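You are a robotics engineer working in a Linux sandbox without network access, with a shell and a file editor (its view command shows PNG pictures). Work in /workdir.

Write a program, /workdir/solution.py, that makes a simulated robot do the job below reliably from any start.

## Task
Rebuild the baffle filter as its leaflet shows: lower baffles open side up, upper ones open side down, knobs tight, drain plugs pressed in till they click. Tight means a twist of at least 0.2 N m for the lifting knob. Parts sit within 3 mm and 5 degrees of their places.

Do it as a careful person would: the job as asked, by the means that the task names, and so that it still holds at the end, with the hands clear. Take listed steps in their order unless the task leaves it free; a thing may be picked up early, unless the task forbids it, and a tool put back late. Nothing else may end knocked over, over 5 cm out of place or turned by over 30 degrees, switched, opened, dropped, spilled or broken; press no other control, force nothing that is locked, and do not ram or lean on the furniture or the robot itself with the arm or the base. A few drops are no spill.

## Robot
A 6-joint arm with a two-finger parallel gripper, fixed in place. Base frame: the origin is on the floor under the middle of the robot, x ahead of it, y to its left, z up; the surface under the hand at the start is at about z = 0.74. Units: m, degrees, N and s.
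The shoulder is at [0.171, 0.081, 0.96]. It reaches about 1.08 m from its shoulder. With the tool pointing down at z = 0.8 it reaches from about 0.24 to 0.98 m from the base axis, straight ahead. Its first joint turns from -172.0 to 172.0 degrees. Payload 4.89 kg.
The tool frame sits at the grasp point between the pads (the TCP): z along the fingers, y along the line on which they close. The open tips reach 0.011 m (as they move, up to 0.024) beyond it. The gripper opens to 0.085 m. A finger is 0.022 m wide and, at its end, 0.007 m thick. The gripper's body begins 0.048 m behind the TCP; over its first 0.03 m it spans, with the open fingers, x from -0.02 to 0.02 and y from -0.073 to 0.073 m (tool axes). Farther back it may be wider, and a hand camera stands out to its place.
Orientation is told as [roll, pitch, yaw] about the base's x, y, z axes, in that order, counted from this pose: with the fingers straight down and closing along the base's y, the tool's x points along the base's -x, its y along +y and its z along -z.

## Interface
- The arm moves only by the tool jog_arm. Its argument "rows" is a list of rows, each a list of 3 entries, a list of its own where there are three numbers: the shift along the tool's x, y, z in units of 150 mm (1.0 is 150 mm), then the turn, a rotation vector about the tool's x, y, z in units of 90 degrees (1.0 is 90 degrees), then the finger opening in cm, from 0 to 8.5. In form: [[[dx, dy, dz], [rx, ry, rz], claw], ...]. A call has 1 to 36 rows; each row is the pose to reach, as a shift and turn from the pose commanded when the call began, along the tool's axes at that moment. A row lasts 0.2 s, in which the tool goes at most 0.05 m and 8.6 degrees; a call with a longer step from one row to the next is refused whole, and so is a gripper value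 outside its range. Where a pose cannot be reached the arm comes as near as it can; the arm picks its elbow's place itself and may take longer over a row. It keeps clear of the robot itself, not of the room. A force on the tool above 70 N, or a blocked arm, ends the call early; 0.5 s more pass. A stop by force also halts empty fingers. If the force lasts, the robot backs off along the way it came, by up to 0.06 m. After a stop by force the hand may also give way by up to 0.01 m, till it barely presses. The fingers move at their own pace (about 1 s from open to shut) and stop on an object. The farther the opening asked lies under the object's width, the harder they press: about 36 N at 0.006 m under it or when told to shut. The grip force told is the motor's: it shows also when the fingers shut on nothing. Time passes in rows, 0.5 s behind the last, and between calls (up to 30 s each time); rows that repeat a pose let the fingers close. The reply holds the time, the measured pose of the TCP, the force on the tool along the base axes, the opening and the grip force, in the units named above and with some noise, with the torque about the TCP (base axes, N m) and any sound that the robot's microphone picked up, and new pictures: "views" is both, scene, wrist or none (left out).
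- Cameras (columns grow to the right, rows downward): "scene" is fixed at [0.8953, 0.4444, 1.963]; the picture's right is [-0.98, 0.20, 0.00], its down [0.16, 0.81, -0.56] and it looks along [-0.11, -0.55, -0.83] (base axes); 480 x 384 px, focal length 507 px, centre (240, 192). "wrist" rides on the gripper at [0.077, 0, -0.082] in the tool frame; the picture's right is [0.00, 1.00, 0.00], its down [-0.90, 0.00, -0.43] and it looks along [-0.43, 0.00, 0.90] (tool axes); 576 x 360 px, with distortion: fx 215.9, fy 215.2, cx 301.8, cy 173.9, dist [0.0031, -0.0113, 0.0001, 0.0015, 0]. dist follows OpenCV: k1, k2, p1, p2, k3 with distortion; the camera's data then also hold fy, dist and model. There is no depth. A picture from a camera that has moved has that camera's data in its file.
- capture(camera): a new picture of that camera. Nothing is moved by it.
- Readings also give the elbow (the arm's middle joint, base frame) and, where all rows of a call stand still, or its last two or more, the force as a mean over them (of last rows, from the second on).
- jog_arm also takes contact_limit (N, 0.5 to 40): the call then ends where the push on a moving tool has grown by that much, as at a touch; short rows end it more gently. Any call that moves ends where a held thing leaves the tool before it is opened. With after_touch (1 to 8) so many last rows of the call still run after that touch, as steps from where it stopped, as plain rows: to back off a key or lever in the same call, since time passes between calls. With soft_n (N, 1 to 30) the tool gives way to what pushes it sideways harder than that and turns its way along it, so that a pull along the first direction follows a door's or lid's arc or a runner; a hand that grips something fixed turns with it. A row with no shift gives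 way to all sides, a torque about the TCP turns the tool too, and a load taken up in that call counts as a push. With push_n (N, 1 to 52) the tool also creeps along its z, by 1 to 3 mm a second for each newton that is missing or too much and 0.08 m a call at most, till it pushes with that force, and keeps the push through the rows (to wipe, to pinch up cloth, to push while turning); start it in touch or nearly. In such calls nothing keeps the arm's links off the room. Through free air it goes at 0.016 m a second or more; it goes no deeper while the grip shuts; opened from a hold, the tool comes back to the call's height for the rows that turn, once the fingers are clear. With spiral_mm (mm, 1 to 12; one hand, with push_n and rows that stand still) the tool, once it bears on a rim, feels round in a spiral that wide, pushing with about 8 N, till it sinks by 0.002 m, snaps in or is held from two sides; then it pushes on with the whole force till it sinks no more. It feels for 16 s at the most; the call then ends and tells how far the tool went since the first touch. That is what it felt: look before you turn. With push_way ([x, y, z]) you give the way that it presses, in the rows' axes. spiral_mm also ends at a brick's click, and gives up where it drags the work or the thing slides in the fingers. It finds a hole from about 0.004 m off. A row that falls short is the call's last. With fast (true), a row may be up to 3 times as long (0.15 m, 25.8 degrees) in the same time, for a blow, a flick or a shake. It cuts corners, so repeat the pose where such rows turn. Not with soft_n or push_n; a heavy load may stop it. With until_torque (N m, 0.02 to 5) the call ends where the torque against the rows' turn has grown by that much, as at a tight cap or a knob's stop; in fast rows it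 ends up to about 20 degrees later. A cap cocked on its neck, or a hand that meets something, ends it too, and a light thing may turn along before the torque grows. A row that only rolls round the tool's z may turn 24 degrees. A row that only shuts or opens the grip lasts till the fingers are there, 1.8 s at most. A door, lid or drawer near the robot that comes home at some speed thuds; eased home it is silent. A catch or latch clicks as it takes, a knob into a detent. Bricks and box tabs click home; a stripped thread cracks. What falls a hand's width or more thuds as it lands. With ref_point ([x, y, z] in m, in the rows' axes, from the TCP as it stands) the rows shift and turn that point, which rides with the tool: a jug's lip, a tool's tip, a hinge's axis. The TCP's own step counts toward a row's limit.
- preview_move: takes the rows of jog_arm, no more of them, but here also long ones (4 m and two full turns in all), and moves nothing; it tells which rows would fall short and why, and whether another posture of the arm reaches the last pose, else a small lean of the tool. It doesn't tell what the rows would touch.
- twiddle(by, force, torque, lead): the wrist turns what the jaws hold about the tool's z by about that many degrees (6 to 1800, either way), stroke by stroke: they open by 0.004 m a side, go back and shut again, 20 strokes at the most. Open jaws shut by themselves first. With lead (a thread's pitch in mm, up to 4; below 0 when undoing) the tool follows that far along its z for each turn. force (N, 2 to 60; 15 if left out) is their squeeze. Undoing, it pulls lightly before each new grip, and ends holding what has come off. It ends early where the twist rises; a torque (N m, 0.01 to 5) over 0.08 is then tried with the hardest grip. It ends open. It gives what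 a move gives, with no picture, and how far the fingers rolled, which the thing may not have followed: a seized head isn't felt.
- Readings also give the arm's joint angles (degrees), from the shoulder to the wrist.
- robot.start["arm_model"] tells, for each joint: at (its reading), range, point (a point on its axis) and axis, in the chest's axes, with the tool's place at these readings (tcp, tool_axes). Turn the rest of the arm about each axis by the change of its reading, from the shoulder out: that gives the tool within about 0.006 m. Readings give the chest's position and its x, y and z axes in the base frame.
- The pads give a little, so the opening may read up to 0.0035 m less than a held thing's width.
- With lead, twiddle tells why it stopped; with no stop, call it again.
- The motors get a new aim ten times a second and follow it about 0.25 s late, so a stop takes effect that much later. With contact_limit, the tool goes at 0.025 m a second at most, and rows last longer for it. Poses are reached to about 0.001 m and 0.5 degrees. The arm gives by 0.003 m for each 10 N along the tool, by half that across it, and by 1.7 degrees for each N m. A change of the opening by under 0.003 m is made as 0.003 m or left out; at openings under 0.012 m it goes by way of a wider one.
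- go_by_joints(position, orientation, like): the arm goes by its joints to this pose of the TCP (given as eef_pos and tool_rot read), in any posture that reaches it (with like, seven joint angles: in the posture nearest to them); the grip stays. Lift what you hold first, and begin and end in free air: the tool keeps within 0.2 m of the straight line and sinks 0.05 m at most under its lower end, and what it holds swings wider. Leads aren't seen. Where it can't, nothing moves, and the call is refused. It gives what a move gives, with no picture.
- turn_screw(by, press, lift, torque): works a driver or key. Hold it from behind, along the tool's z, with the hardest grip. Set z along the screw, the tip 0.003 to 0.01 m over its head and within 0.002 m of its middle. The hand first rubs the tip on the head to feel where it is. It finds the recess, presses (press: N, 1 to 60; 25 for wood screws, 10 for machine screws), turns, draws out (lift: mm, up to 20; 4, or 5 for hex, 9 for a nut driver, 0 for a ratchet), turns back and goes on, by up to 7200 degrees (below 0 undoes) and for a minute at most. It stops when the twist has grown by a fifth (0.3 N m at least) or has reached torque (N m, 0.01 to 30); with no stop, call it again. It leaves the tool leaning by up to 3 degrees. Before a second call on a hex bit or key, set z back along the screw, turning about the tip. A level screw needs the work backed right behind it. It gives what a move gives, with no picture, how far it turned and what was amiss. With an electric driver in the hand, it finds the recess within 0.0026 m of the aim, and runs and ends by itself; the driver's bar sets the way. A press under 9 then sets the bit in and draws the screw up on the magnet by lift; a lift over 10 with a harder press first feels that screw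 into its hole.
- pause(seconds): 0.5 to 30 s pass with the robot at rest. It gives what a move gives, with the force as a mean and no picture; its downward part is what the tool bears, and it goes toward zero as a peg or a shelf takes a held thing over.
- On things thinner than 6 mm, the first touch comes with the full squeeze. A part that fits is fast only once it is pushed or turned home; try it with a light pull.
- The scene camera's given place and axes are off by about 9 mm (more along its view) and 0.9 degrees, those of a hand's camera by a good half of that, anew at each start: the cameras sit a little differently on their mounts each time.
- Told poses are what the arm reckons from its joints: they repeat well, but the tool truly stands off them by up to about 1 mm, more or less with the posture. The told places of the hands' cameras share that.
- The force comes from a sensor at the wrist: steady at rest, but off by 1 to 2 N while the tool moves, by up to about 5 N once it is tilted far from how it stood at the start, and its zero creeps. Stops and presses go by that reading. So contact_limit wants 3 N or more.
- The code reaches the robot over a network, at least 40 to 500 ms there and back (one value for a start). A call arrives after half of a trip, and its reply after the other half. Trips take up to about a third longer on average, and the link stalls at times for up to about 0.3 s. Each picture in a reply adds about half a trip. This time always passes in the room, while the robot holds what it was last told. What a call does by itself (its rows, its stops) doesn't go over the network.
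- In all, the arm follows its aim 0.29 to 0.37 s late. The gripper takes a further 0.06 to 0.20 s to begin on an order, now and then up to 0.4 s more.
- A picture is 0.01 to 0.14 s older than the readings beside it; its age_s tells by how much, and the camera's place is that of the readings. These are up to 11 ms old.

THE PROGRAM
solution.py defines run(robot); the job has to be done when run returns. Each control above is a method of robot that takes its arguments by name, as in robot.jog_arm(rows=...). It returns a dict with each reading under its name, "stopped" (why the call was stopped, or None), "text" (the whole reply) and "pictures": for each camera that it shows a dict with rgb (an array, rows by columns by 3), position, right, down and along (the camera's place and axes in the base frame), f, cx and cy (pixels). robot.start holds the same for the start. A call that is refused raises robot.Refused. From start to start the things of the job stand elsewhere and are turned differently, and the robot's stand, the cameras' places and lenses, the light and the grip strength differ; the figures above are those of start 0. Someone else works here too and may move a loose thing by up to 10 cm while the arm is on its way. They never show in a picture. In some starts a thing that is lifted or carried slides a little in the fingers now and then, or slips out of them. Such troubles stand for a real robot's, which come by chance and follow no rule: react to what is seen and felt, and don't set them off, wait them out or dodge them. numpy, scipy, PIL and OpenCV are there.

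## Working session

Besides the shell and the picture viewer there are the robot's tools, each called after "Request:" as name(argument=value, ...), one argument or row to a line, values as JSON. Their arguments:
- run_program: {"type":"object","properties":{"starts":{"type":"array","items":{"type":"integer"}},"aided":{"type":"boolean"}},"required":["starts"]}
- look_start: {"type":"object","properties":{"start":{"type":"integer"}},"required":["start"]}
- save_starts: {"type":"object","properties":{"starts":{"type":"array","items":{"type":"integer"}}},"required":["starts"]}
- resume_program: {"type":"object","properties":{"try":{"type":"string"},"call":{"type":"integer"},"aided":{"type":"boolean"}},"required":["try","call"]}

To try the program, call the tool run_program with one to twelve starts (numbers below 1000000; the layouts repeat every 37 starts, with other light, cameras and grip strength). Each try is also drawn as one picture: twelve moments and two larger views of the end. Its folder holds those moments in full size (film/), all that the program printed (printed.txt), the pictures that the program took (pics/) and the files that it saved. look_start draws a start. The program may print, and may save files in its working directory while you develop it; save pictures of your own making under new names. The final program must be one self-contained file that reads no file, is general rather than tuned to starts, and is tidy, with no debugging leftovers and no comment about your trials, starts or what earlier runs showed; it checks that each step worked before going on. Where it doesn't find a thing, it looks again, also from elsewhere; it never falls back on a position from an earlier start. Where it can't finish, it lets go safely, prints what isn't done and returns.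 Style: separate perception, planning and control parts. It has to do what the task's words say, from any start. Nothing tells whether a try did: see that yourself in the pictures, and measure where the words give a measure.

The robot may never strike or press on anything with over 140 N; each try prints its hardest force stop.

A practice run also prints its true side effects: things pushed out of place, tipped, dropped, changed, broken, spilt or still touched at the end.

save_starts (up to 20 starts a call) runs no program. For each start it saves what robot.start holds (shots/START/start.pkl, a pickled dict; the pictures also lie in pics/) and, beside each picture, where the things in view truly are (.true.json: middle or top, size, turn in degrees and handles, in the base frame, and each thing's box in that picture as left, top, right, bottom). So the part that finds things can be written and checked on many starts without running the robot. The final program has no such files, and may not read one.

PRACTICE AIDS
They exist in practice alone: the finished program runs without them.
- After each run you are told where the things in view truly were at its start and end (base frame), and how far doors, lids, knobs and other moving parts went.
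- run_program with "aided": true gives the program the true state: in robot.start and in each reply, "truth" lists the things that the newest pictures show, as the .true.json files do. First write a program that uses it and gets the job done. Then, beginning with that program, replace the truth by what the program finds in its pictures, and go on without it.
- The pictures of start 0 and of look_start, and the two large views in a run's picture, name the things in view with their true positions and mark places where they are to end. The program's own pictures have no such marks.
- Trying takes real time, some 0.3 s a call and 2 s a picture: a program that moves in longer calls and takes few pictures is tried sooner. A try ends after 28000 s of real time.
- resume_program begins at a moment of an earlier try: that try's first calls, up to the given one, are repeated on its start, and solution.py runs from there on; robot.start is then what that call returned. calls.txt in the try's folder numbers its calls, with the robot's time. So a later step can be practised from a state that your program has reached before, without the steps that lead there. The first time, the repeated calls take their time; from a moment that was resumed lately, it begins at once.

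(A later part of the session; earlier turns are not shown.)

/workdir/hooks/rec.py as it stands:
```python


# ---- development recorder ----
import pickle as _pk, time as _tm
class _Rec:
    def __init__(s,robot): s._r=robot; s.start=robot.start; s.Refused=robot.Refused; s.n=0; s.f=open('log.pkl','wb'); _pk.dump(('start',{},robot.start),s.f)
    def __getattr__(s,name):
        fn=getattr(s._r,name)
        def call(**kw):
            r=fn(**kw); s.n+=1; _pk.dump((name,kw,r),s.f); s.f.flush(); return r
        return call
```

```bash
cd /workdir; cat src/b_view*; cat t30.py; cat t25.py; cat dv.py
```

```text
# =====================================================================================
# Perception
# =====================================================================================

MAT_WARMTH, WOOD_WARMTH = -0.66, 0.52    # log(red / blue) of mat and table; the parts are near 0


def told_camera(picture):
    left, _, right = np.linalg.svd(np.stack([picture[axis] for axis in ("right", "down", "along")], 1))
    return make_pose(picture["position"], left @ right)


class View:
    """A picture with the pose of its camera. A wrist view also knows the hand in front of the lens.

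    `casts` are the least and the most colour cast that the camera may have.
    """

    def __init__(self, picture, camera, hand=None, casts=(-1, 1)):
        self.rgb, self.camera, self.hand, self.casts = picture["rgb"], camera, hand, casts
        self.focal = np.array([picture["f"], picture.get("fy", picture["f"])])
        self.centre = np.array([picture["cx"], picture["cy"]]) - 0.5
        self.distortion = np.array(picture.get("dist", np.zeros(5)), float)
        self.hand_margin, self.taken = 4, np.zeros(self.rgb.shape[:2], np.float32)

    @property
    def eye(self):
        return self.camera[:3, 3]

    def move_camera(self, camera, hand_margin=4):
        self.camera, self.hand_margin = camera, hand_margin
        self.__dict__.pop("clear", None)

    def project(self, points):
        """Pixels of points in the base frame; what the lens cannot see lands far outside."""
        local = (points - self.eye) @ self.camera[:3, :3]
        depth = np.maximum(local[..., 2], 1e-4)
        x, y = local[..., 0] / depth, local[..., 1] / depth
        k1, k2, p1, p2, k3 = self.distortion
        r2 = x * x + y * y
        inner = np.minimum(r2, 3.5)
        gain = 1 + inner * (k1 + inner * (k2 + inner * k3))
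        u = x * gain + 2 * p1 * x * y * inner / np.maximum(r2, 1e-12) + p2 * (inner + 2 * np.minimum(x * x, 3.5))
        v = y * gain + 2 * p2 * x * y * inner / np.maximum(r2, 1e-12) + p1 * (inner + 2 * np.minimum(y * y, 3.5))
        return np.clip(np.stack([u, v], -1) * self.focal + self.centre, -5000, 5000)

    def sample(self, image, pixels):
        """An image of this view's size, read at a table of pixels."""
        pixels = pixels.astype(np.float32)
        return cv2.remap(image, pixels[..., 0], pixels[..., 1], cv2.INTER_LINEAR)

    def shows(self, pixels):
        """Which pixels lie inside the picture and clear of the hand."""
        return self.sample(self.clear, pixels[None])[0] > 0.99 if len(pixels) else np.zeros(0, bool)

    def without(self, things):
        """The same view, with the edges of these things marked as taken so that no other thing is matched to them."""
        taken = np.zeros(self.taken.shape, np.uint8)
        for thing in things:
            _, pixels, along = edges_in_sight(self, thing.shape, thing.pose, [other for other in things if other is not thing])
            strokes = np.round(np.stack([pixels - 4 * along, pixels + 4 * along], 1) * 8).astype(np.int32)
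            cv2.polylines(taken, list(strokes), False, 1, thickness=2, shift=3)
        view = copy(self)
        view.taken = taken.astype(np.float32)
        return view

    def cover(self, solids, grow=0):
        """The mask of convex solids, each given by points on it."""
        mask = np.zeros(self.rgb.shape[:2], np.uint8)
        for points in solids:
            points = points[(points - self.eye) @ self.camera[:3, 2] > 5 * MM]
            if len(points) > 2:
                hull = cv2.convexHull(np.round(self.project(points) * 8).astype(np.int32))
                cv2.fillConvexPoly(mask, hull, 1, shift=3)
        disc = cv2.getStructuringElement(cv2.MORPH_ELLIPSE, (2 * grow + 1, 2 * grow + 1))
        return cv2.dilate(mask, disc) > 0

    def silhouette(self, things, grow=0):
        return self.cover([carry(thing.pose, outline) for thing in things for outline in thing.shape.outlines], grow)

    @cached_property
    def clear(self):
        clear = np.zeros(self.rgb.shape[:2], np.float32)
        clear[3:-3, 3:-3] = 1
        if self.hand is not None:
            clear[self.silhouette([self.hand], self.hand_margin)] = 0
        return clear

    @cached_property
    def smooth(self):
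        """The picture on a scale that gives dark and bright edges a like weight."""
        return 10 * np.sqrt(cv2.GaussianBlur(self.rgb.astype(np.float32), (0, 0), 0.7) + 10)

    @cached_property
    def grain(self):
        slope = np.linalg.norm(self.smooth[:, 1:] - self.smooth[:, :-1], axis=2)
        return float(np.median(slope))

    @cached_property
    def slopes(self):
        """Products xx, 2xy and yy of the picture's slopes, in units of its grain."""
        x, y = (cv2.Sobel(self.smooth, -1, *order, scale=1 / 8 / self.grain) for order in ((1, 0), (0, 1)))
        return np.dstack([dot(x, x), 2 * dot(x, y), dot(y, y)])

    @cached_property
    def logs(self):
        return np.log(cv2.GaussianBlur(self.rgb.astype(np.float32), (0, 0), 0.9) + 6)

    @cached_property
    def warmth(self):
        """Red over blue with the colour cast taken out: -1 on the mat, 0 on grey, 1 on the table."""
        warmth = self.logs[..., 0] - self.logs[..., 2]
        few = warmth[::4, ::4]
        casts = np.r_[few[few < MAT_WARMTH / 2] - MAT_WARMTH, few[few > WOOD_WARMTH / 2] - WOOD_WARMTH, 0]
        warmth = warmth - np.clip(np.median(casts), *self.casts)
        return warmth / np.where(warmth < 0, -MAT_WARMTH, WOOD_WARMTH)

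    def cast_on(self, thing):
        """The colour cast as a grey thing shows it on its brighter half, which mirrors the ground the least."""
        logs = self.logs[self.silhouette([thing]) & (self.clear > 0)]
        red, _, blue = logs[logs.mean(1) >= np.median(logs.mean(1))].T
        return np.median(red - blue)

    @cached_property
    def grey(self):
        """How surely each pixel is neither mat nor table (0 to 1)."""
        return np.clip((0.7 - np.abs(self.warmth)) / 0.35, 0, 1)

    @cached_property
    def red(self):
        """How surely each pixel is red (0 to 1)."""
        red, green, blue = self.logs.transpose(2, 0, 1)
        return np.clip((red - green - np.abs(green - blue) - 0.15) / 0.3, 0, 1)

    @cached_property
    def contrast(self):
        """How much brighter each pixel is than the mat or table around it (log)."""
        light, ground = self.logs.mean(2), (1 - self.grey) * self.clear + 1e-4
        return light - cv2.blur(light * ground, (61, 61)) / cv2.blur(ground, (61, 61))

    @cached_property
    def solid_grey(self):
        """Grey without the thin seam between mat and table."""
        return cv2.morphologyEx(self.grey, cv2.MORPH_OPEN, np.ones((5, 5), np.uint8))

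    @cached_property
    def pale(self):
        return self.solid_grey * np.clip((self.contrast + 0.45) / 0.25, 0, 1)

    def darker_than(self, contrast):
        """How surely each pixel is a grey under this contrast, or too dark to have a colour."""
        grey = self.solid_grey * np.clip((contrast - self.contrast) / 0.25, 0, 1)
        return np.maximum(grey, np.clip((-self.contrast - 0.25) / 0.6, 0, 1)) * (1 - self.red)

    @cached_property
    def dull(self):
        return self.darker_than(0.85)

    @cached_property
    def dark(self):
        return self.darker_than(0.5)


# Edge samples of a shape (own axes) with the picture edges found next to them.
Matches = namedtuple("Matches", "points pixels normals strength")

# What is known of a pose beforehand: spreads of shift and turn along the given axes.
Prior = namedtuple("Prior", "pose axes shift turn")


def edges_in_sight(view, shape, pose, blockers):
    """The edge samples that the view shows (own axes), their pixels and their directions in the picture."""
    index = shape.visible(carry(inverse(pose), view.eye))
    points = carry(pose, shape.points[index])
    pixels = view.project(points)
    along = view.project(points + shape.tangents[index] @ pose[:3, :3].T * 0.1 * MM) - pixels
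    free = view.sample(view.taken, pixels[None])[0] < 0.5 if len(pixels) else True
    keep = np.flatnonzero(view.shows(pixels) & free & (np.linalg.norm(along, axis=1) > 0.01))
    for thing in blockers if len(keep) else ():
        keep = keep[~thing.hides(points[keep], view.eye)]
    return shape.points[index[keep]], pixels[keep], unit(along[keep])


def edge_scores(view, shape, pose, poses, blockers=(), groups=None):
    """For each of the poses near `pose`, how much picture edge lies under the shape's edges (0 to 1).

    `groups` sorts edge samples into groups that are to count alike.
    """
    points, _, along = edges_in_sight(view, shape, pose, blockers)
    if not len(points):
        return np.zeros(len(poses))
    every = len(points) // 400 + 1
    points, (x, y) = points[::every], along[::every].T
    pixels = view.project(points @ poses[:, :3, :3].transpose(0, 2, 1) + poses[:, None, :3, 3])
    across = np.sqrt(np.abs(dot(view.sample(view.slopes, pixels), np.stack([y * y, -x * y, x * x], -1))))
    members = [np.ones(len(points))] if groups is None else groups(points)
    return np.mean([across / (across + 3) @ group / (group.sum() + 2) for group in members], axis=0)


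def slide(view, shape, pose, span, stride, yaws=(0,), blockers=()):
    """The pose, shifted and turned in the level plane, that has the most picture edges under its own."""
    steps = np.arange(-(span // stride), span // stride + 1) * stride
    poses = np.array([nudged(pose, np.array([0, 0, 0, 0, 0, yaw])) for yaw in np.radians(yaws)])
    poses = (shift(steps[:, None], steps).reshape(-1, 1, 4, 4) @ poses).reshape(-1, 4, 4)
    scores = edge_scores(view, shape, pose, poses, blockers)
    return poses[scores.argmax()] if scores.any() else pose


def match_edges(view, shape, pose, reach, blockers=()):
    """For each edge sample in sight, the most likely picture edge within reach (pixels) across it."""
    points, pixels, along = edges_in_sight(view, shape, pose, blockers)
    normals = along[:, ::-1] * (-1, 1)
    if not len(points):
        return Matches(points, pixels, normals, np.zeros(0))
    offsets = np.arange(-reach - 1, reach + 1.01, 0.5)
    across = pixels[:, None] + offsets[:, None] * normals[:, None]
    profile = sum(view.sample(view.smooth, across + side * along[:, None]) for side in (-1, 0, 1)) / 3
    slope = np.linalg.norm(profile[:, 2:] - profile[:, :-2], axis=2) / view.grain
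    offsets, inner = offsets[2:-2], slope[:, 1:-1]
    peaks = (inner >= slope[:, :-2]) & (inner > slope[:, 2:])
    merit = peaks * np.sqrt(inner) * np.exp(-(offsets / reach) ** 2)
    best, rows = merit.argmax(1), np.arange(len(points))
    before, peak, after = (slope[rows, best + k] for k in range(3))
    found = offsets[best] + 0.25 * np.clip((before - after) / np.minimum(before - 2 * peak + after, -1e-6), -1, 1)
    strength = np.clip((peak - 1.3) / 2, 0, 1) * (merit.max(1) > 0)
    return Matches(points, pixels + normals * found[:, None], normals, strength)


def edge_misses(view, matches, pose):
    """How far (pixels) each sample lies off its edge, and how that changes as the sample shifts."""
    points = carry(pose, matches.points)
    misses = dot(view.project(points) - matches.pixels, matches.normals)
    local = (points - view.eye) @ view.camera[:3, :3]
    pull = matches.normals * view.focal / local[:, 2:]
    slopes = np.c_[pull, -dot(pull, local[:, :2]) / local[:, 2]] @ view.camera[:3, :3].T
    return points, misses, slopes


def robust_weights(matches, misses, reach):
    return matches.strength / (1 + (3 * misses / reach) ** 2)


def prior_information(prior):
    axes = np.kron(np.eye(2), prior.axes)
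    return axes @ np.diag(np.r_[np.array(prior.shift) * MM, np.radians(prior.turn)] ** -2.0) @ axes.T


def fit_pose(shape, views, prior, reaches=(4, 2.5, 1.5), blockers=(), start=None):
    """The pose that lays the shape's edges onto the pictures' edges."""
    pose, information = prior.pose if start is None else start, prior_information(prior)
    for reach in reaches:
        found = [(view, match_edges(view, shape, pose, reach, blockers)) for view in views]
        for _ in range(3):
            normal, pull = information.copy(), information @ step_between(pose, prior.pose)
            for view, matches in found:
                points, misses, slopes = edge_misses(view, matches, pose)
                rows = np.c_[slopes, np.cross(points - pose[:3, 3], slopes)]
                weighted = rows.T * robust_weights(matches, misses, reach)
                normal, pull = normal + weighted @ rows, pull - weighted @ misses
            pose = nudged(pose, np.linalg.solve(normal, pull))
    return pose


def edge_support(view, shape, pose, blockers=()):
    """The edge samples in sight (own axes) and how well a picture edge bears each one out (0 to 1)."""
    matches = match_edges(view, shape, pose, 2, blockers)
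    misses = edge_misses(view, matches, pose)[1]
    return matches.points, matches.strength * np.exp(-(misses / 1.1) ** 2)


class TopView:
    """A view redrawn as a map of one level plane."""

    def __init__(self, view, centre, half_size, cell):
        self.view, self.centre, self.cell = view, centre, cell
        x, y = (np.arange(-half, half, cell) for half in half_size)
        self.local = np.stack(np.broadcast_arrays(x[None], y[:, None], 0.0), -1)
        self.points = carry(centre, self.local)
        self.pixels = view.project(self.points)
        self.seen = self.draw(view.clear) > 0.99

    def draw(self, image):
        return self.view.sample(image.astype(np.float32), self.pixels)

    def rectangle(self, size, yaw, radius):
        """A rectangle about the middle of a square stamp."""
        offsets = np.arange(-radius, radius + 1) * self.cell
        cos, sin = np.cos(np.radians(yaw)), np.sin(np.radians(yaw))
        along, across = offsets * cos + offsets[:, None] * sin, offsets[:, None] * cos - offsets * sin
        inside = np.minimum(size[0] / 2 - np.abs(along), size[1] / 2 - np.abs(across))
        return np.clip(inside / self.cell + 0.5, 0, 1).astype(np.float32)

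    def search(self, evidence, layers, yaws):
        """Best score and yaw, cell by cell, of a stamp made of nested (size, weight) rectangles.

        Each weight is spread over the part of its rectangle that the one before leaves free.
        """
        radius = int(np.hypot(*layers[-1][0]) / 2 / self.cell) + 1
        best, best_yaw = np.full(evidence.shape, -np.inf), np.zeros(evidence.shape)
        for yaw in yaws:
            stamp, inner = 0, 0
            for size, weight in layers:
                outer = self.rectangle(size, yaw, radius)
                stamp, inner = stamp + (outer - inner) * weight / (outer - inner).sum(), outer
            score = cv2.filter2D(evidence.astype(np.float32), -1, stamp, borderType=cv2.BORDER_CONSTANT)
            best_yaw[score > best] = yaw
            best = np.maximum(best, score)
        return best, best_yaw

    def best_pose(self, scores, yaws):
        cell = np.unravel_index(scores.argmax(), scores.shape)
        return self.centre @ shift(*self.local[cell]) @ spin("z", yaws[cell])

    def best_poses(self, scores, yaws, spacing, count, least):
        """So many of the best poses that score at least so much and lie this far apart along their own axes."""
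        poses = []
        while len(poses) < count and scores.max() > least:
            poses.append(self.best_pose(scores, yaws))
            scores = scores * (np.abs(carry(inverse(poses[-1]), self.points)[..., :2]) > spacing).any(2)
        return poses
from dv import *
def show(tag,pose): print(tag,(pose[:3,3]*1000).round(1),'pitch',np.degrees(np.arcsin(pose[2,0])).round(1),'roll',np.degrees(np.arcsin(pose[2,1])).round(1))
def case(run,n,filled,keep,first,groups,W,near):
  P=Pics(run); V={i:P.view(i,W.get(i,.046)) for i in [first]+[i for g in groups for i in g]}
  for stray in (0,1):
    st=true_stock(n); fr=P.frame
    if (fr@SEATS[0].poses[0])[1,3]>fr[1,3]: fr=fr@spin('z',180)
    st.frame.pose=fr; st.filled=list(SEATS[:filled]); st.loose=[p for p in st.loose if p.kind is not BAFFLE or keep(p)]
    old=list(st.loose); st.track_frame(V[first]); st.update(V[first]); new=[p for p in st.loose if p not in old and p.kind is BAFFLE]
    print(run,'stray',stray,'by update',len(new))
    if not new: st.find_stray(BAFFLE,V[first],np.array(near)); new=[st.stray]
    p=new[0]
    if stray: st.stray=p
    show('first',p.pose)
    for grp in groups:
        for i in grp: st.measure(p,V[i])
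        known=st.beside(p); vs=[V[i].without(known) for i in grp]
        show(f'prog{grp} s{mean_support(vs,BAFFLE.shape,p.pose,known):.2f}',p.pose)
        fits=[fit_pose(BAFFLE.shape,vs,Prior(p.pose,LEVEL,(20,20,20),(20,20,20)),(4,3,2,1.5,1.5),known,raised(p.pose,dz*MM)@spin('x',r)) for dz in(0,) for r in (-30,-15,0,15,30)]
        s,f=best_of([(mean_support(vs,BAFFLE.shape,f,known),f) for f in fits]); show(f'        free s{s:.2f}',f); p.views=()
case('043_start319',319,7,lambda p:p.pose[2,2]<0 and p.position[0]>.63,31,[(32,33),(35,36),(38,39)],{i:.085 for i in (31,33,36,39)},(.6,0,.77))
case('033_start306',306,4,lambda p:p.pose[2,2]<0 or p.position[0]>.85,23,[(24,),(25,26),(28,29),(32,33)],{i:.085 for i in (23,26,29,33)},(.62,.115,.77))
# survey regression with the calibrated colour cast: replays the survey of each log with the present program
from dv import *
class End(BaseException): pass
def check(name,clamp=True):
    L=log(name); s=int(name.split('start')[1]); T=[x for x in true_bench(s)[2] if x['name'] in NM.values()]
    class R:
        start=L[0][2]; n=0; Refused=type('Refused',(Exception,),{})
        def __getattr__(self,a):
            def call(**k):
                R.n+=1; return L[R.n][2]
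            return call
    sc=Scout(R()); t=time.time(); sc.survey(); st=sc.stock; out=[]; used=set()
    for p in st.loose:
        c=[(np.linalg.norm((np.array(x['centre'])-p.position)[:2]),k) for k,x in enumerate(T) if x['name']==NM[p.kind]]
        d,k=min(c,default=(1,-1))
        if d>(.008 if p.kind.round else .004): out.append(f"EXTRA {p.kind.name[:6]}{np.round(p.position*1000).astype(int).tolist()} {d*1000:.0f}" if p.kind is not PLUG else '')
        else:
            used.add(k)
            if p.kind is BAFFLE and (p.pose[2,2]<0)!=(T[k]['tilt']>90): out.append('FLIP')
    out+=[f"MISS {x['name'][-6:]}{x['centre']}" for k,x in enumerate(T) if k not in used]
    old=open(glob.glob(f'runs/{name}/trace.txt')[0]).readline().count('[')-2
    print(name,np.round(sc.camera.casts,2),len(st.loose),'was',old,f'{time.time()-t:.0f}s',' '.join(out),flush=True)
for n in sys.argv[1:]: check(n)
from prog import *
import pickle,glob,time,json,sys
np.set_printoptions(precision=4,suppress=True,linewidth=200)
def load(f): return pickle.load(open(f,'rb'))
def canvas(view,s=2,g=0.7): return cv2.resize(((view.rgb[:,:,::-1]/255.)**g*255).astype('uint8'),None,fx=s,fy=s,interpolation=cv2.INTER_CUBIC)
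def draw(img,view,shape,pose,col=(0,255,0),r=1):
    s=img.shape[0]/view.rgb.shape[0]
    i=shape.visible(carry(inverse(pose),view.eye)); uv=view.project(carry(pose,shape.points[i]))
    for u in (uv+.5)*s-.5: cv2.circle(img,tuple(np.round(u).astype(int)),r,col,-1)
    return img
def outline(img,mask,col=(0,0,255)):
    m=cv2.resize(mask.astype('uint8'),img.shape[1::-1],interpolation=cv2.INTER_NEAREST); cs,_=cv2.findContours(m,cv2.RETR_LIST,cv2.CHAIN_APPROX_NONE); cv2.drawContours(img,cs,-1,col,1); return img
def sheet(ims,cols,out='v/a.png'):
    H=max(i.shape[0] for i in ims);W=max(i.shape[1] for i in ims)
    ims=[cv2.copyMakeBorder(i,0,H-i.shape[0],0,W-i.shape[1],cv2.BORDER_CONSTANT) for i in ims]
    while len(ims)%cols: ims.append(np.zeros_like(ims[0]))
    cv2.imwrite('/workdir/'+out,np.vstack([np.hstack(ims[i:i+cols]) for i in range(0,len(ims),cols)]))
def tool_of(r): return make_pose(r['eef_pos'],Rotation.from_euler('xyz',r['tool_rot'],degrees=True).as_matrix())@FINGERS_DOWN
def true_bench(s):
    T=json.load(open(f'/workdir/shots/{s%37}/pics/000_scene.true.json'))['things']
    up=[t for t in T if t['name']=='baffle' and t['tilt']==180]
    c=np.mean([t['centre'] for t in up],0); yaw=(up[0]['yaw']+270)%180-90
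    f=shift(*c)@spin('z',yaw)@shift(-0.036,0.3,-0.007)
    return f@shift(0.0657),f@spin('z',90),T
def log(d):
    f=open(glob.glob('/workdir/runs/'+d+'*/log.pkl')[0] if not d.endswith('.pkl') else d,'rb'); o=[]
    while True:
        try: o.append(pickle.load(f))
        except EOFError: return o
import os
def dataset(name):
    """calibrated views of a run: cam, bench, frame, views, truth"""
    L=log(name); s=int(name.split('start')[1]); cam=WristCamera(L[0][2]); bench,frame,T=true_bench(s)
    cf=f'/workdir/v/mount_{name}.npy'
    if not os.path.exists(cf):
        V=[cam.view(r) for n,k,r in L[:4]]; F=[find_frame(v,bench) for v in V]; ok=[i for i in range(4) if F[i] is not None]
        fr=cam.calibrate([V[i] for i in ok],[F[i] for i in ok]); np.save(cf,np.stack([cam.mount,fr]))
    cam.mount,fr=np.load(cf); cam.calibrated=True
    return cam,bench,fr,[cam.view(r) for n,k,r in L if r.get('pictures',{}).get('wrist')],T
SETS=['009_start0','009_start2']+[f'010_start{s}' for s in (40, 41, 43, 45, 48, 54, 59, 65, 66, 69)]
def crop(im,view,p,half=40):
    s=im.shape[0]/360; u=(view.project(np.array(p))+.5)*s
    return cv2.getRectSubPix(im,(int(2*half*s),int(2*half*s)),(float(u[0]),float(u[1])))
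NM={BAFFLE:'baffle',BAR:'keeper bar',KNOB:'lifting knob',PLUG:'drain plug'}
def true_stock(s,rng=None):
    bench,frame,T=true_bench(s); st=Stock(bench,frame); g=Terrain(bench,[st.frame])
    for t in T:
        kind=[k for k in NM if NM[k]==t['name']]
        if not kind: continue
        kind=kind[0]; c=np.array(t['centre'])
        if kind.round:
            yaw=t['yaw'] if rng is None else rng.uniform(0,360)
            p=make_pose(c)@spin('z',yaw)@spin('y',t['tilt'])@shift(z=.0045)
        else:
            p=make_pose(c)@spin('z',t['yaw']+(90 if kind is BAFFLE else 0))@spin('x',180*(t['tilt']>90))
            if 3<t['tilt']<90: p=settled(g,kind.shape,p)
        st.loose.append(Thing(kind.shape,p,kind))
    return st
KINDS={k.name:k for k in (BAFFLE,BAR,KNOB,PLUG)}
class Run:
    def __init__(s,name):
        s.name=name; s.L=log(name); s.S=load(glob.glob(f'/workdir/v/state_{name}*.pkl')[0]); s.cam=WristCamera(s.L[0][2]); s.cam.calibrated=True
        s.cam.mount=next(iter(s.S['views'].values()))['mount']
    def view(s,i): return s.cam.view(s.L[i][2])
    def stock(s,i):
        d=s.S['views'][i]; st=Stock(d['bench'],d['frame']); st.filled=[x for x in SEATS if x.name in d['filled']]
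        st.loose=[Thing(KINDS[k].shape,p,KINDS[k]) for k,p in d['loose']]; return st
def dd(a,b,axes=np.eye(3)):
    s=step_between(a,b); return f"d{np.round(s[:3]@axes*1000,1).tolist()} r{np.round(np.degrees(s[3:]@axes),1).tolist()}"
class Pics:
    """A try without a log: views rebuilt from its saved pictures."""
    def __init__(s,run,first=(0,1,2,3)):
        s.files=sorted(glob.glob(f'/workdir/runs/{run}/pics/*_wrist.png')); n=int(run.split('start')[1]); S0=load(f'/workdir/shots/{n%37}/start.pkl')
        s.S0=S0; s.told=inverse(tool_pose(S0))@told_camera(S0['pictures']['wrist'])
        s.cam=WristCamera(s.reply(0)); s.bench,frame,s.T=true_bench(n)
        V=[s.view(i) for i in first]; F=[find_frame(v,s.bench) for v in V]; ok=[i for i in range(len(V)) if F[i] is not None]
        s.frame=s.cam.calibrate([V[i] for i in ok],[F[i] for i in ok])
    def reply(s,i,w=.085):
        p=json.load(open(s.files[i][:-3]+'json')); p['rgb']=cv2.imread(s.files[i])[:,:,::-1].copy(); t=told_camera(p)@inverse(s.told)
        return dict(eef_pos=t[:3,3],tool_rot=Rotation.from_matrix((t@inverse(FINGERS_DOWN))[:3,:3]).as_euler('xyz',degrees=True),gripper_width=w,pictures={'wrist':p})
    def view(s,i,w=.085): return s.cam.view(s.reply(i,w))
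```

```bash
cd /workdir; cat src/h_moves*; cat src/m_control*
```

```text
# A place in the frame for one part. `poses` are the part's equivalent poses there, in the frame's axes.
# It is lined up `hover` above them, comes to rest `rest` above them, and may be let go `drop` higher still.
# A part that is stopped more than `play` above its rest has missed the seat.
# In a picture of the filled seat, the part's edges show better by `lead` than those that it should hide.
Seat = namedtuple("Seat", "name kind poses hover play rest drop lead")


def seat_at(name, kind, place, orientation, turns, hover, play, rest=0, drop=0, lead=0.15):
    poses = shift(*np.multiply(place, MM)) @ spin("z", np.array(turns, float)) @ orientation
    return Seat(name, kind, poses, hover * MM, play * MM, rest * MM, drop * MM, lead)


ANY_TURN = range(0, 360, 15)
SEATS = (
    [seat_at(f"lower baffle {k + 1}", BAFFLE, (46 * k - 115, 0, 13), np.eye(4), (90, 270), 48, 6, drop=12)
     for k in range(6)]
    + [seat_at(f"upper baffle {k + 1}", BAFFLE, (46 * k - 92, 0, 21), spin("x", 180), (90, 270), 40, 3.5, lead=0.5)
       for k in range(5)]
    + [seat_at(f"keeper bar {k + 1}", BAR, (0, 86.3 * side, 33.4), np.eye(4), [90 - 90 * side], 28, 5, lead=0.25)
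       for k, side in enumerate((1, -1))]
    + [seat_at(f"knob {k + 1}", KNOB, (0, 94 * side, 56.8), np.eye(4), ANY_TURN, 18, 2.5, rest=5.6)
       for k, side in enumerate((1, -1))]
    + [seat_at(f"drain plug {k + 1}", PLUG, (147.4 * side, 0, 28.1), np.eye(4), ANY_TURN, 25, 2.3, rest=5.5)
       for k, side in enumerate((1, -1))])

LEAN_AT_SEAT = {BAFFLE: 13, BAR: 13, KNOB: 4, PLUG: 36}
BITE = {BAFFLE: 3.5 * MM, BAR: 4 * MM, KNOB: 5.5 * MM, PLUG: 3.5 * MM}    # from a grip's middle to the fingertips
WALL_BITE = 7.5 * MM    # a trough's wall springs out of leaning jaws that do not reach well down it
EMPTY = 0.7 * MM    # jaws that shut further than this hold nothing
PLUG_TOP = 6.1 * MM
THREAD_PITCH = 1 * MM
TIGHT = 0.3    # N m; the leaflet asks for at least 0.2
LOOK_BACK = 65 * MM    # how far behind a grasp the hand stops for a last look

# A way to close the jaws on a part: a pose with y across the grip, its width, how far the fingertips reach
# beyond that pose, and the rolls about it that the tool may have.
Grip = namedtuple("Grip", "pose width bite rolls cost")

# A tool pose with the opening to come in with, and the part's pose in the tool's axes once the jaws are shut.
Grasp = namedtuple("Grasp", "tool opening width held cost")

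# Taking a part to a tool pose, at its seat or (seat is None) at a free spot.
Move = namedtuple("Move", "part grasp tool seat cost")


def grip_pose(middle, across, inward=-UP):
    inward = unit(inward - across * dot(inward, across))
    return make_pose(middle, np.c_[np.cross(across, inward), across, inward])


def grips_on(part):
    """Across the head or end to end for a round part; across a long one, or on one wall of a trough."""
    size, bite, (_, y, z) = part.shape.size, BITE[part.kind], part.pose[:3, :3].T
    if part.kind.round:
        if abs(z[2]) > 0.9:
            return [Grip(grip_pose(part.position, unit(np.cross(z, way[:3, 0]))), size[0], bite, [0], 0)
                    for way in spin("z", range(0, 180, 15))]
        sideways = unit(np.cross(z, UP))
        across = [Grip(grip_pose(part.position + z * higher * MM, sideways), size[0], bite, range(-30, 31, 15), higher / 4)
                  for higher in (0, 1.5)]
        return [*across, Grip(grip_pose(part.position - z * 4.5 * MM, z), size[2], bite, [0, 12, -12], 4)]
    if abs(z[2]) < 0.5:
        return []
    up, grips = z * np.sign(z[2]), []
    for along in np.array([0, 10, -10, 25, -25, 45, -45]) * MM:
        top = carry(part.pose, (along, 0, 0)) + up * size[2] / 2
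        grips.append(Grip(grip_pose(top - up * bite, y, -up), size[1], bite, [0, 10, -10], 0))
        if part.kind is BAFFLE and z[2] > 0:
            grips += [Grip(grip_pose(top - up * WALL_BITE + y * side, y, -up), 1.3 * MM, 0, range(-56, 57, 8), 4)
                      for side in (14.35 * MM, -14.35 * MM)]
    return grips


def grasps_on(part):
    """Every grasp worth trying, as stacks, whatever is in the way."""
    pitches = [0, 12, -12, 24, -24, 36, -33] + ([48, 57, 60] if part.kind.round else [])
    stacks = []
    for grip in grips_on(part):
        asides = (0, 5.5, -5.5) if part.kind.round else [0]
        choices = product((0, 180), grip.rolls, pitches, asides, (0, 1.5, 3), (16, 10, 7))
        flip, roll, pitch, aside, shallow, room = np.array(list(choices)).T
        corner = -np.sign(pitch) * np.minimum(np.abs(pitch) / 9, 5.5)
        pad = np.clip(corner + aside, -5.5, 5.5) * MM
        hand = spin("y", pitch) @ shift(-pad, 0, grip.bite - tip_depth(grip.width))
        deeper = 0 if part.kind.round else grip.width / 2 * np.sin(np.radians(np.abs(roll)))
        start = grip.pose @ shift(z=deeper - shallow * MM) @ spin("z", flip)
        tool, held = start @ spin("x", roll) @ hand, inverse(start @ hand) @ part.pose
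        cost = (grip.cost + np.abs(roll) / 10 + np.abs(pitch) / 30 + np.abs(aside) / 5 + shallow / 1.5 + (16 - room) / 5
                + angle_between(tool[:, :3, 2], -UP) / 30)
        if not part.kind.round:
            under_camera = part.shape.size[0] / 2 + held[:, 0, 3] - 0.075
            cost += np.abs(held[:, 0, 3]) / 0.05 + np.abs(under_camera) / 0.03
        opening = np.maximum(grip.width + room * MM, 12.5 * MM)
        stacks.append(Grasp(tool, opening, np.full(len(tool), grip.width), held, cost))
    return Grasp(*map(np.concatenate, zip(*stacks))) if stacks else None


def release_opening(width):
    return max(width + 7 * MM, 12.5 * MM)


def tool_for(goal, held, kind, tool):
    """The tool pose nearest to `tool` that brings a held part to one of the goal's equivalent poses."""
    now = tool @ held
    if kind.round:
        return make_pose(goal[0, :3, 3], aligning(now[:3, 2], goal[0, :3, 2]) @ now[:3, :3]) @ inverse(held)
    return goal[turn_between(goal, now).argmin()] @ inverse(held)


def first(moves):
    return next((move for move in moves if move is not None), None)


class Planner:
    """Chooses how a part gets to its seat: straight there, or first to a free spot where it lies better."""

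    def __init__(self, kinematics, stock, start, failures=(), margin=1):
        self.kinematics, self.stock, self.start, self.failures = kinematics, stock, start, failures
        self.crowded = Space(kinematics, stock.terrain(), margin)
        self.without = lru_cache(lambda part: Space(kinematics, stock.terrain(without=part), margin))

    def turning(self, tools, start):
        return np.abs(self.kinematics.posture(tools).roll - self.kinematics.posture(start).roll) / 240

    def free_grasps(self, part, free, crowded, wanted):
        """The wanted grasps that the hand can come to and shut in, the cheapest first."""
        every = grasps_on(part)
        if every is None:
            return
        costs = every.cost + self.turning(every.tool, self.start) + distance(every.tool, self.start) / 0.6
        for failure in self.failures:
            costs += 3 * ((distance(every.tool, failure) < 6 * MM) & (turn_between(every.tool, failure) < 10))
        order = np.argsort(costs)
        order = order[(wanted(every.held) & self.kinematics.posture(every.tool).reachable)[order]]
        for chunk in np.array_split(order, len(order) // 60 + 1):
            good = np.zeros(len(chunk), bool)
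            for opening, width in set(zip(every.opening[chunk], every.width[chunk])):
                alike = (every.opening[chunk] == opening) & (every.width[chunk] == width)
                tools = every.tool[chunk[alike]]
                checks = [free.fits(tools, [width]), crowded.fits(tools, [opening])]
                checks += [crowded.fits(tools @ shift(z=-back), [opening]) for back in (LOOK_BACK, LOOK_BACK / 2)]
                good[alike] = np.all(checks, axis=0) & self.kinematics.posture(raised(tools, 0.04), slack=1).reachable
            for i in chunk[good]:
                yield Grasp(every.tool[i], every.opening[i], every.width[i], every.held[i], costs[i])

    def cheapest(self, part, grasps, space, seat, placings):
        """The best pairing of a grasp with one of its placings, which are (tool poses, costs)."""
        best, holds = None, Counter()
        for grasp in grasps:
            if best is not None and grasp.cost + 0.5 > best.cost or len(holds) > 120:
                break
            hold = tuple(np.round(grasp.held[:3, 2:] * (10, 500)).flat)
            holds[hold] += 1
            if holds[hold] > (1 if best is None else 4):
                continue
            tools, costs = placings(grasp)
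            costs = costs + grasp.cost + self.turning(tools, grasp.tool) + angle_between(tools[:, :3, 2], -UP) / 30
            good = self.kinematics.posture(raised(tools, 0.05)).reachable
            good &= self.kinematics.posture(tools @ shift(z=-LOOK_BACK), slack=1).reachable
            good[good] = space.fits(tools[good], [grasp.width, release_opening(grasp.width)])
            if good.any() and (best is None or costs[good].min() < best.cost):
                best = Move(part, grasp, tools[good][costs[good].argmin()], seat, costs[good].min())
        return best

    def to_seat(self, part, seat, free, crowded):
        goals = raised(self.stock.frame.pose @ seat.poses, seat.rest)
        upward = goals[0, 2, :3]

        def wanted(held):
            return angle_between(held[:, :3, :3] @ upward, -UP) <= LEAN_AT_SEAT[part.kind]

        def placings(grasp):
            tools = goals @ inverse(grasp.held)
            drops = np.minimum(free.shortfall(tools, grasp.width), seat.drop)
            return raised(tools, drops), drops / 0.01

        return self.cheapest(part, self.free_grasps(part, free, crowded, wanted), free, seat, placings)

    def resting_poses(self, part, way, terrain):
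        """Poses, lying that way, on up to three level spots with room for the part and the hand."""
        grid = np.mgrid[TABLE_FRONT:BACK_WALL:0.02, RIGHT_WALL:TABLE_LEFT:0.02, 0:1].reshape(3, -1).T
        grid[:, 2] = terrain.read(terrain.heights, grid)
        turns, length = spin("z", range(0, 360, 30)), 0 if part.kind.round else part.shape.size[0]
        spine = np.multiply.outer(np.linspace(-length / 2, length / 2, 7), turns[:, :3, 0])
        room = terrain.read(terrain.room_around, grid[:, None, None] + spine).min(1) - (0.04 if part.kind.round else 0.028)
        spots = carry(terrain.bench, grid)
        costs = (np.linalg.norm(spots - part.position, axis=1) / 0.25 - np.minimum(room.max(1), 0.05) / 0.015
                 + (np.abs(self.kinematics.radius(spots) - 0.62) / 0.13) ** 2 - 2 * grid[:, 2] / MAT_THICKNESS)
        chosen = []
        for i in np.argsort(costs):
            if len(chosen) < 3 and room[i].max() > 0 and all(np.linalg.norm(grid[i] - grid[j]) > 0.12 for j in chosen):
                chosen.append(i)
        height = -(part.shape.points @ way[2, :3]).min()
        return [terrain.bench @ shift(*grid[i] + UP * height) @ turn @ way for i in chosen for turn in turns[room[i] > 0]]

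    def to_spot(self, part, goals, free, grasps=None, drop=0):
        """A move that lets the part go at most `drop` over one of these poses; a round part may be spun about its axis."""
        if not goals:
            return None
        goals, upward = np.array(goals), goals[0][2, :3]
        rolls_over = part.kind.round and abs(upward[2]) < 0.5

        def spins(held):
            """The turn about its axis that leaves a lying part with the tool above it."""
            if not rolls_over:
                return np.broadcast_to(np.eye(4), held.shape)
            back = -held[..., 2, :3]
            return spin("z", np.degrees(np.arctan2(upward[1], upward[0]) - np.arctan2(back[..., 1], back[..., 0])))

        def wanted(held):
            return angle_between((held @ inverse(spins(held)))[:, :3, :3] @ upward, -UP) <= 46

        def placings(grasp):
            tools = goals @ spins(grasp.held) @ inverse(grasp.held)
            drops = np.minimum(free.shortfall(tools, grasp.width), drop) if drop else np.zeros(len(tools))
            return raised(tools, drops), np.arange(len(goals)) / len(goals) + drops / 0.003

        return self.cheapest(part, grasps or self.free_grasps(part, free, self.crowded, wanted), free, None, placings)

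    def staged(self, part, seat):
        """A move to a free spot that brings the part nearer to a pose from which it can be seated."""
        free = self.without(part)
        if not part.kind.round:
            return self.to_spot(part, self.resting_poses(part, make_pose(axes=seat.poses[0, :3, :3]), free.terrain), free)
        lying = self.resting_poses(part, spin("y", 90), free.terrain)
        if part.kind is KNOB:
            upright = self.resting_poses(part, np.eye(4), free.terrain)
            move = self.to_spot(part, upright, free)
            if move is not None:
                return move
            handy = [pose for pose in lying[:12] if self.to_spot(replace(part, pose=pose), upright, free)]
        else:
            onward = [(self.to_seat(replace(part, pose=pose), seat, free, free), pose) for pose in lying[:24]]
            onward = sorted((each for each in onward if each[0] is not None), key=lambda each: each[0].cost)
            handy = [pose for _, pose in onward]
        return first(self.to_spot(part, goals, free, drop=drop) for drop in (0, 6 * MM) for goals in (handy, lying))

    def put_away(self, part, grasp):
        """A move that sets a part that is in the jaws down on a free spot, the way up that it nearest has."""
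        now = replace(part, pose=grasp.tool @ grasp.held)
        ways = [np.eye(4), spin("x", 180)] + ([spin("y", 90)] if part.kind.round else [])
        as_it_is = spin("z", -heading(now.pose)) @ make_pose(axes=now.pose[:3, :3])
        return first(self.to_spot(now, self.resting_poses(now, way, self.crowded.terrain), self.crowded, [grasp], 15 * MM)
                     for way in (min(ways, key=lambda way: abs(way[2, 2] - now.pose[2, 2])), as_it_is))

    def plan(self, parts, seat):
        """The next move toward filling a seat with one of these parts, or None."""
        parts = sorted(parts, key=lambda part: self.kinematics.radius(part.position))
        moves = []
        for part in parts:
            move = self.to_seat(part, seat, self.without(part), self.crowded)
            if move is not None:
                moves.append(move)
                if move.cost < 3:
                    break
        return min(moves, key=lambda move: move.cost, default=None) or first(self.staged(part, seat) for part in parts)


def next_move(kinematics, stock, start, failures, parts, seat):
    """The planner's move, with smaller margins only where none is found otherwise."""
    return first(Planner(kinematics, stock, start, failures, margin).plan(parts, seat) for margin in (1, 0, -1.5))


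# =====================================================================================
# Control
# =====================================================================================

class Interrupted(Exception):
    """A move ended before its goal."""


def paced(poses, stride, turn, eased=False):
    """One pose a row along a chain of poses, at a mean stride and turn for each row."""
    efforts = np.maximum(distance(poses[:-1], poses[1:]) / stride, turn_between(poses[:-1], poses[1:]) / turn)
    marks = np.r_[0, np.cumsum(efforts + 1e-9)]
    if marks[-1] < 0.004:
        return []
    count = int(np.ceil(marks[-1]))
    shares = np.arange(1, count + 1) / count
    if eased:
        shares = shares * shares * (3 - 2 * shares)
    rows = []
    for place in np.interp(shares * marks[-1], marks, np.arange(len(poses))):
        i = min(int(place), len(poses) - 2)
        rows.append(nudged(poses[i], step_between(poses[i], poses[i + 1]) * (place - i)))
    return rows


class Arm:
    """Sends poses to the robot and keeps track of the pose last commanded."""

    GIVE = 0.4 * MM    # for each newton along the tool, at the most

    def __init__(self, robot):
        self.robot, self.reading = robot, robot.start
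        self.aim, self.opening = self.tool, min(robot.start["gripper_width"], FULLY_OPEN)

    @property
    def tool(self):
        return tool_pose(self.reading)

    @property
    def width(self):
        return self.reading["gripper_width"]

    @property
    def roll(self):
        return self.reading["joint angles"][-1]

    def jog(self, rows, **options):
        """One call; rows are (shift, rotation vector, opening) from the commanded pose, in the tool's axes."""
        table = [[[float(x) / 0.15 for x in move], [float(x) / 90 for x in turn], float(opening) * 100]
                 for move, turn, opening in rows]
        self.reading = self.robot.jog_arm(rows=table, **options)
        move, turn, self.opening = rows[-1]
        self.aim = self.aim @ make_pose(move, Rotation.from_rotvec(turn, degrees=True).as_matrix())
        if not self.reading["stopped"] and "out of reach" in self.reading["text"]:
            self.reading = {**self.reading, "stopped": "the arm fell short"}
        if self.reading["stopped"]:
            self.aim = self.tool
        return self.reading

    def follow(self, steps, picture=False, **options):
        """Go through (pose, opening) steps, a row each. Tells why it stopped early, or None."""
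        steps = list(steps) + [steps[-1]] * (2 if picture else 0)
        while steps:
            rows, into_tool = [], inverse(self.aim)
            while steps and len(rows) < 36 and (not rows or turn_between(self.aim, steps[0][0]) < 150):
                pose, opening = steps.pop(0)
                local = into_tool @ pose
                rows.append((local[:3, 3], Rotation.from_matrix(local[:3, :3]).as_rotvec(degrees=True), opening))
            views = {"views": "wrist"} if picture and not steps else {}
            if self.jog(rows, **options, **views)["stopped"]:
                return self.reading["stopped"]
        return None

    def travel(self, legs, opening=None, picture=False):
        """Go along legs through free air; the fingers change to the opening on the way."""
        opening = self.opening if opening is None else opening
        poses = [pose for leg in legs for pose in paced(leg, 0.05, 14, eased=True)] or [legs[-1][-1]]
        stop = self.follow([(pose, opening) for pose in poses], picture, fast=True)
        if stop:
            raise Interrupted(stop)
        self.true_up()

    def true_up(self):
        """In free air, draw the reckoned aim toward the measured pose; all the way if it is turned noticeably."""
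        turn = 1 if turn_between(self.aim, self.tool) > 0.7 else 0.3
        self.aim = nudged(self.aim, step_between(self.aim, self.tool) * (0.8, 0.8, 0.8, turn, turn, turn))

    def line(self, poses, stride, opening=None):
        """Steps along straight lines from the commanded pose through the given ones."""
        opening = self.opening if opening is None else opening
        legs = [paced(np.stack(pair), stride, 6) for pair in zip([self.aim, *poses], poses)]
        return [(pose, opening) for leg in legs for pose in leg] or [(poses[-1], opening)]

    def feel(self, poses, force):
        """Creep through the poses till something pushes back; tells whether it did."""
        return self.follow(self.line(poses, 5 * MM), contact_limit=force) is not None

    def lift(self, height):
        self.follow(self.line([raised(self.aim, height)], 0.02))

    def grip(self, opening):
        self.follow([(self.aim, opening)])
        return self.width

    def hold_still(self):
        """Stand still for a picture."""
        if self.follow([(self.aim, self.opening)], picture=True):
            self.follow([(self.aim, self.opening)], picture=True)

    def wind(self, to_roll, opening, advance=0.0, **options):
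        """Roll the tool about its z till the last joint reads this angle. Tells why it stopped early, or None."""
        angle = to_roll - self.roll
        shares = np.linspace(0, 1, int(abs(angle) / 23.5) + 2)
        rows = [((0, 0, advance * angle / 360 * share), (0, 0, angle * share), opening) for share in shares]
        return self.jog(rows if opening != self.opening else rows[1:], **options)["stopped"]

    def twist(self, degrees):
        """Turn the tool a little about its z; gives the torque that resists the turn."""
        self.jog([((0, 0, 0), (0, 0, degrees), self.opening)])
        return -self.tool[:3, 2] @ self.reading["torque"]

    def press(self, force, **options):
        """Press straight down with this force and ease off again."""
        still, down = [((0, 0, 0), (0, 0, 0), self.opening)], [float(x) for x in -self.tool[2, :3]]
        if not self.jog(still * 14, push_n=force, push_way=down, **options)["stopped"]:
            self.jog(still * 6, push_n=1, push_way=down)
        self.aim = self.tool

    def bear_down(self, home, force):
        """Aim so far under a pose that the arm's give presses with this force there; a snap cannot make it overshoot."""
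        self.follow(self.line([raised(home, -force * self.GIVE)], 1.5 * MM))
```

```bash
cd /workdir; cat replay.py; cat build.sh; ls hooks; ls runs | tail -60 | tr '\n' ' '; nproc
```

```text
"""Replays a run's own solution.py on its log and dumps the state at each picture to v/state_<run>.pkl"""
import sys,os,pickle,glob,types,tempfile,numpy as np
def log(d):
    f=open(d+'/log.pkl','rb'); o=[]
    while True:
        try: o.append(pickle.load(f))
        except EOFError: return o
class End(BaseException): pass
def main(name):
    d=glob.glob('/workdir/runs/'+name+'*')[0]; L=log(d); os.chdir(tempfile.mkdtemp())
    M=types.ModuleType('sol'); sys.modules['sol']=M; exec(compile(open(d+'/solution.py').read(),'sol','exec'),M.__dict__)
    class R:
        Refused=type('Refused',(Exception,),{}); start=L[0][2]; n=0
        def __getattr__(s,a):
            def call(**k):
                R.n+=1
                if R.n>=len(L): raise End()
                if a=='jog_arm' and len(k['rows'])!=len(L[R.n][1]['rows']): print('diverged at',R.n); raise End()
                return L[R.n][2]
            return call
    out={'views':{},'held':[]}; S=[None]
    v0=M.Scout.view
    def view(s):
        if s.stock: out['views'][R.n]=dict(mount=s.camera.mount,bench=s.stock.bench,frame=s.stock.frame.pose,filled=[x.name for x in s.stock.filled],loose=[(p.kind.name,p.pose) for p in s.stock.loose])
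        return v0(s)
    M.Scout.view=view; m0=M.measure_held
    def mh(v,k,h): r=m0(v,k,h); out['held'].append((R.n,k.name,h,r[0],r[1])); return r
    M.measure_held=mh
    try: M.run(R())
    except End: pass
    pickle.dump(out,open(f'/workdir/v/state_{os.path.basename(d)}.pkl','wb')); print(name,R.n,len(L),len(out['views']))
for a in sys.argv[1:]: main(a)
#!/bin/bash
cd /workdir; cat src/[a-y]_*.py > prog.py
if [ "$1" = final ]; then cp prog.py solution.py; elif [ -n "$1" ]; then cat prog.py hooks/rec.py hooks/$1.py > solution.py; fi
dbg.py
low.py
plug.py
rec.py
res.py
survey.py
wall.py
x1.py
030_start278 030_start279 030_start280 031_start260 031_start261 031_start262 031_start264 031_start265 031_start282 031_start286 031_start290 031_start291 031_start292 031_start294 031_start295 032_start266 032_start267 032_start270 032_start273 032_start277 032_start281 032_start285 032_start287 032_start288 032_start289 032_start293 032_start320 033_start296 033_start297 033_start298 033_start299 033_start300 033_start301 033_start302 033_start303 033_start304 033_start305 033_start306 033_start307 034_start296 035_start296 036_start296 037_start296 038_start296 039_start296 040_start296 041_start305 042_start296 043_start308 043_start309 043_start310 043_start311 043_start312 043_start313 043_start314 043_start315 043_start316 043_start317 043_start318 043_start319 2
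```

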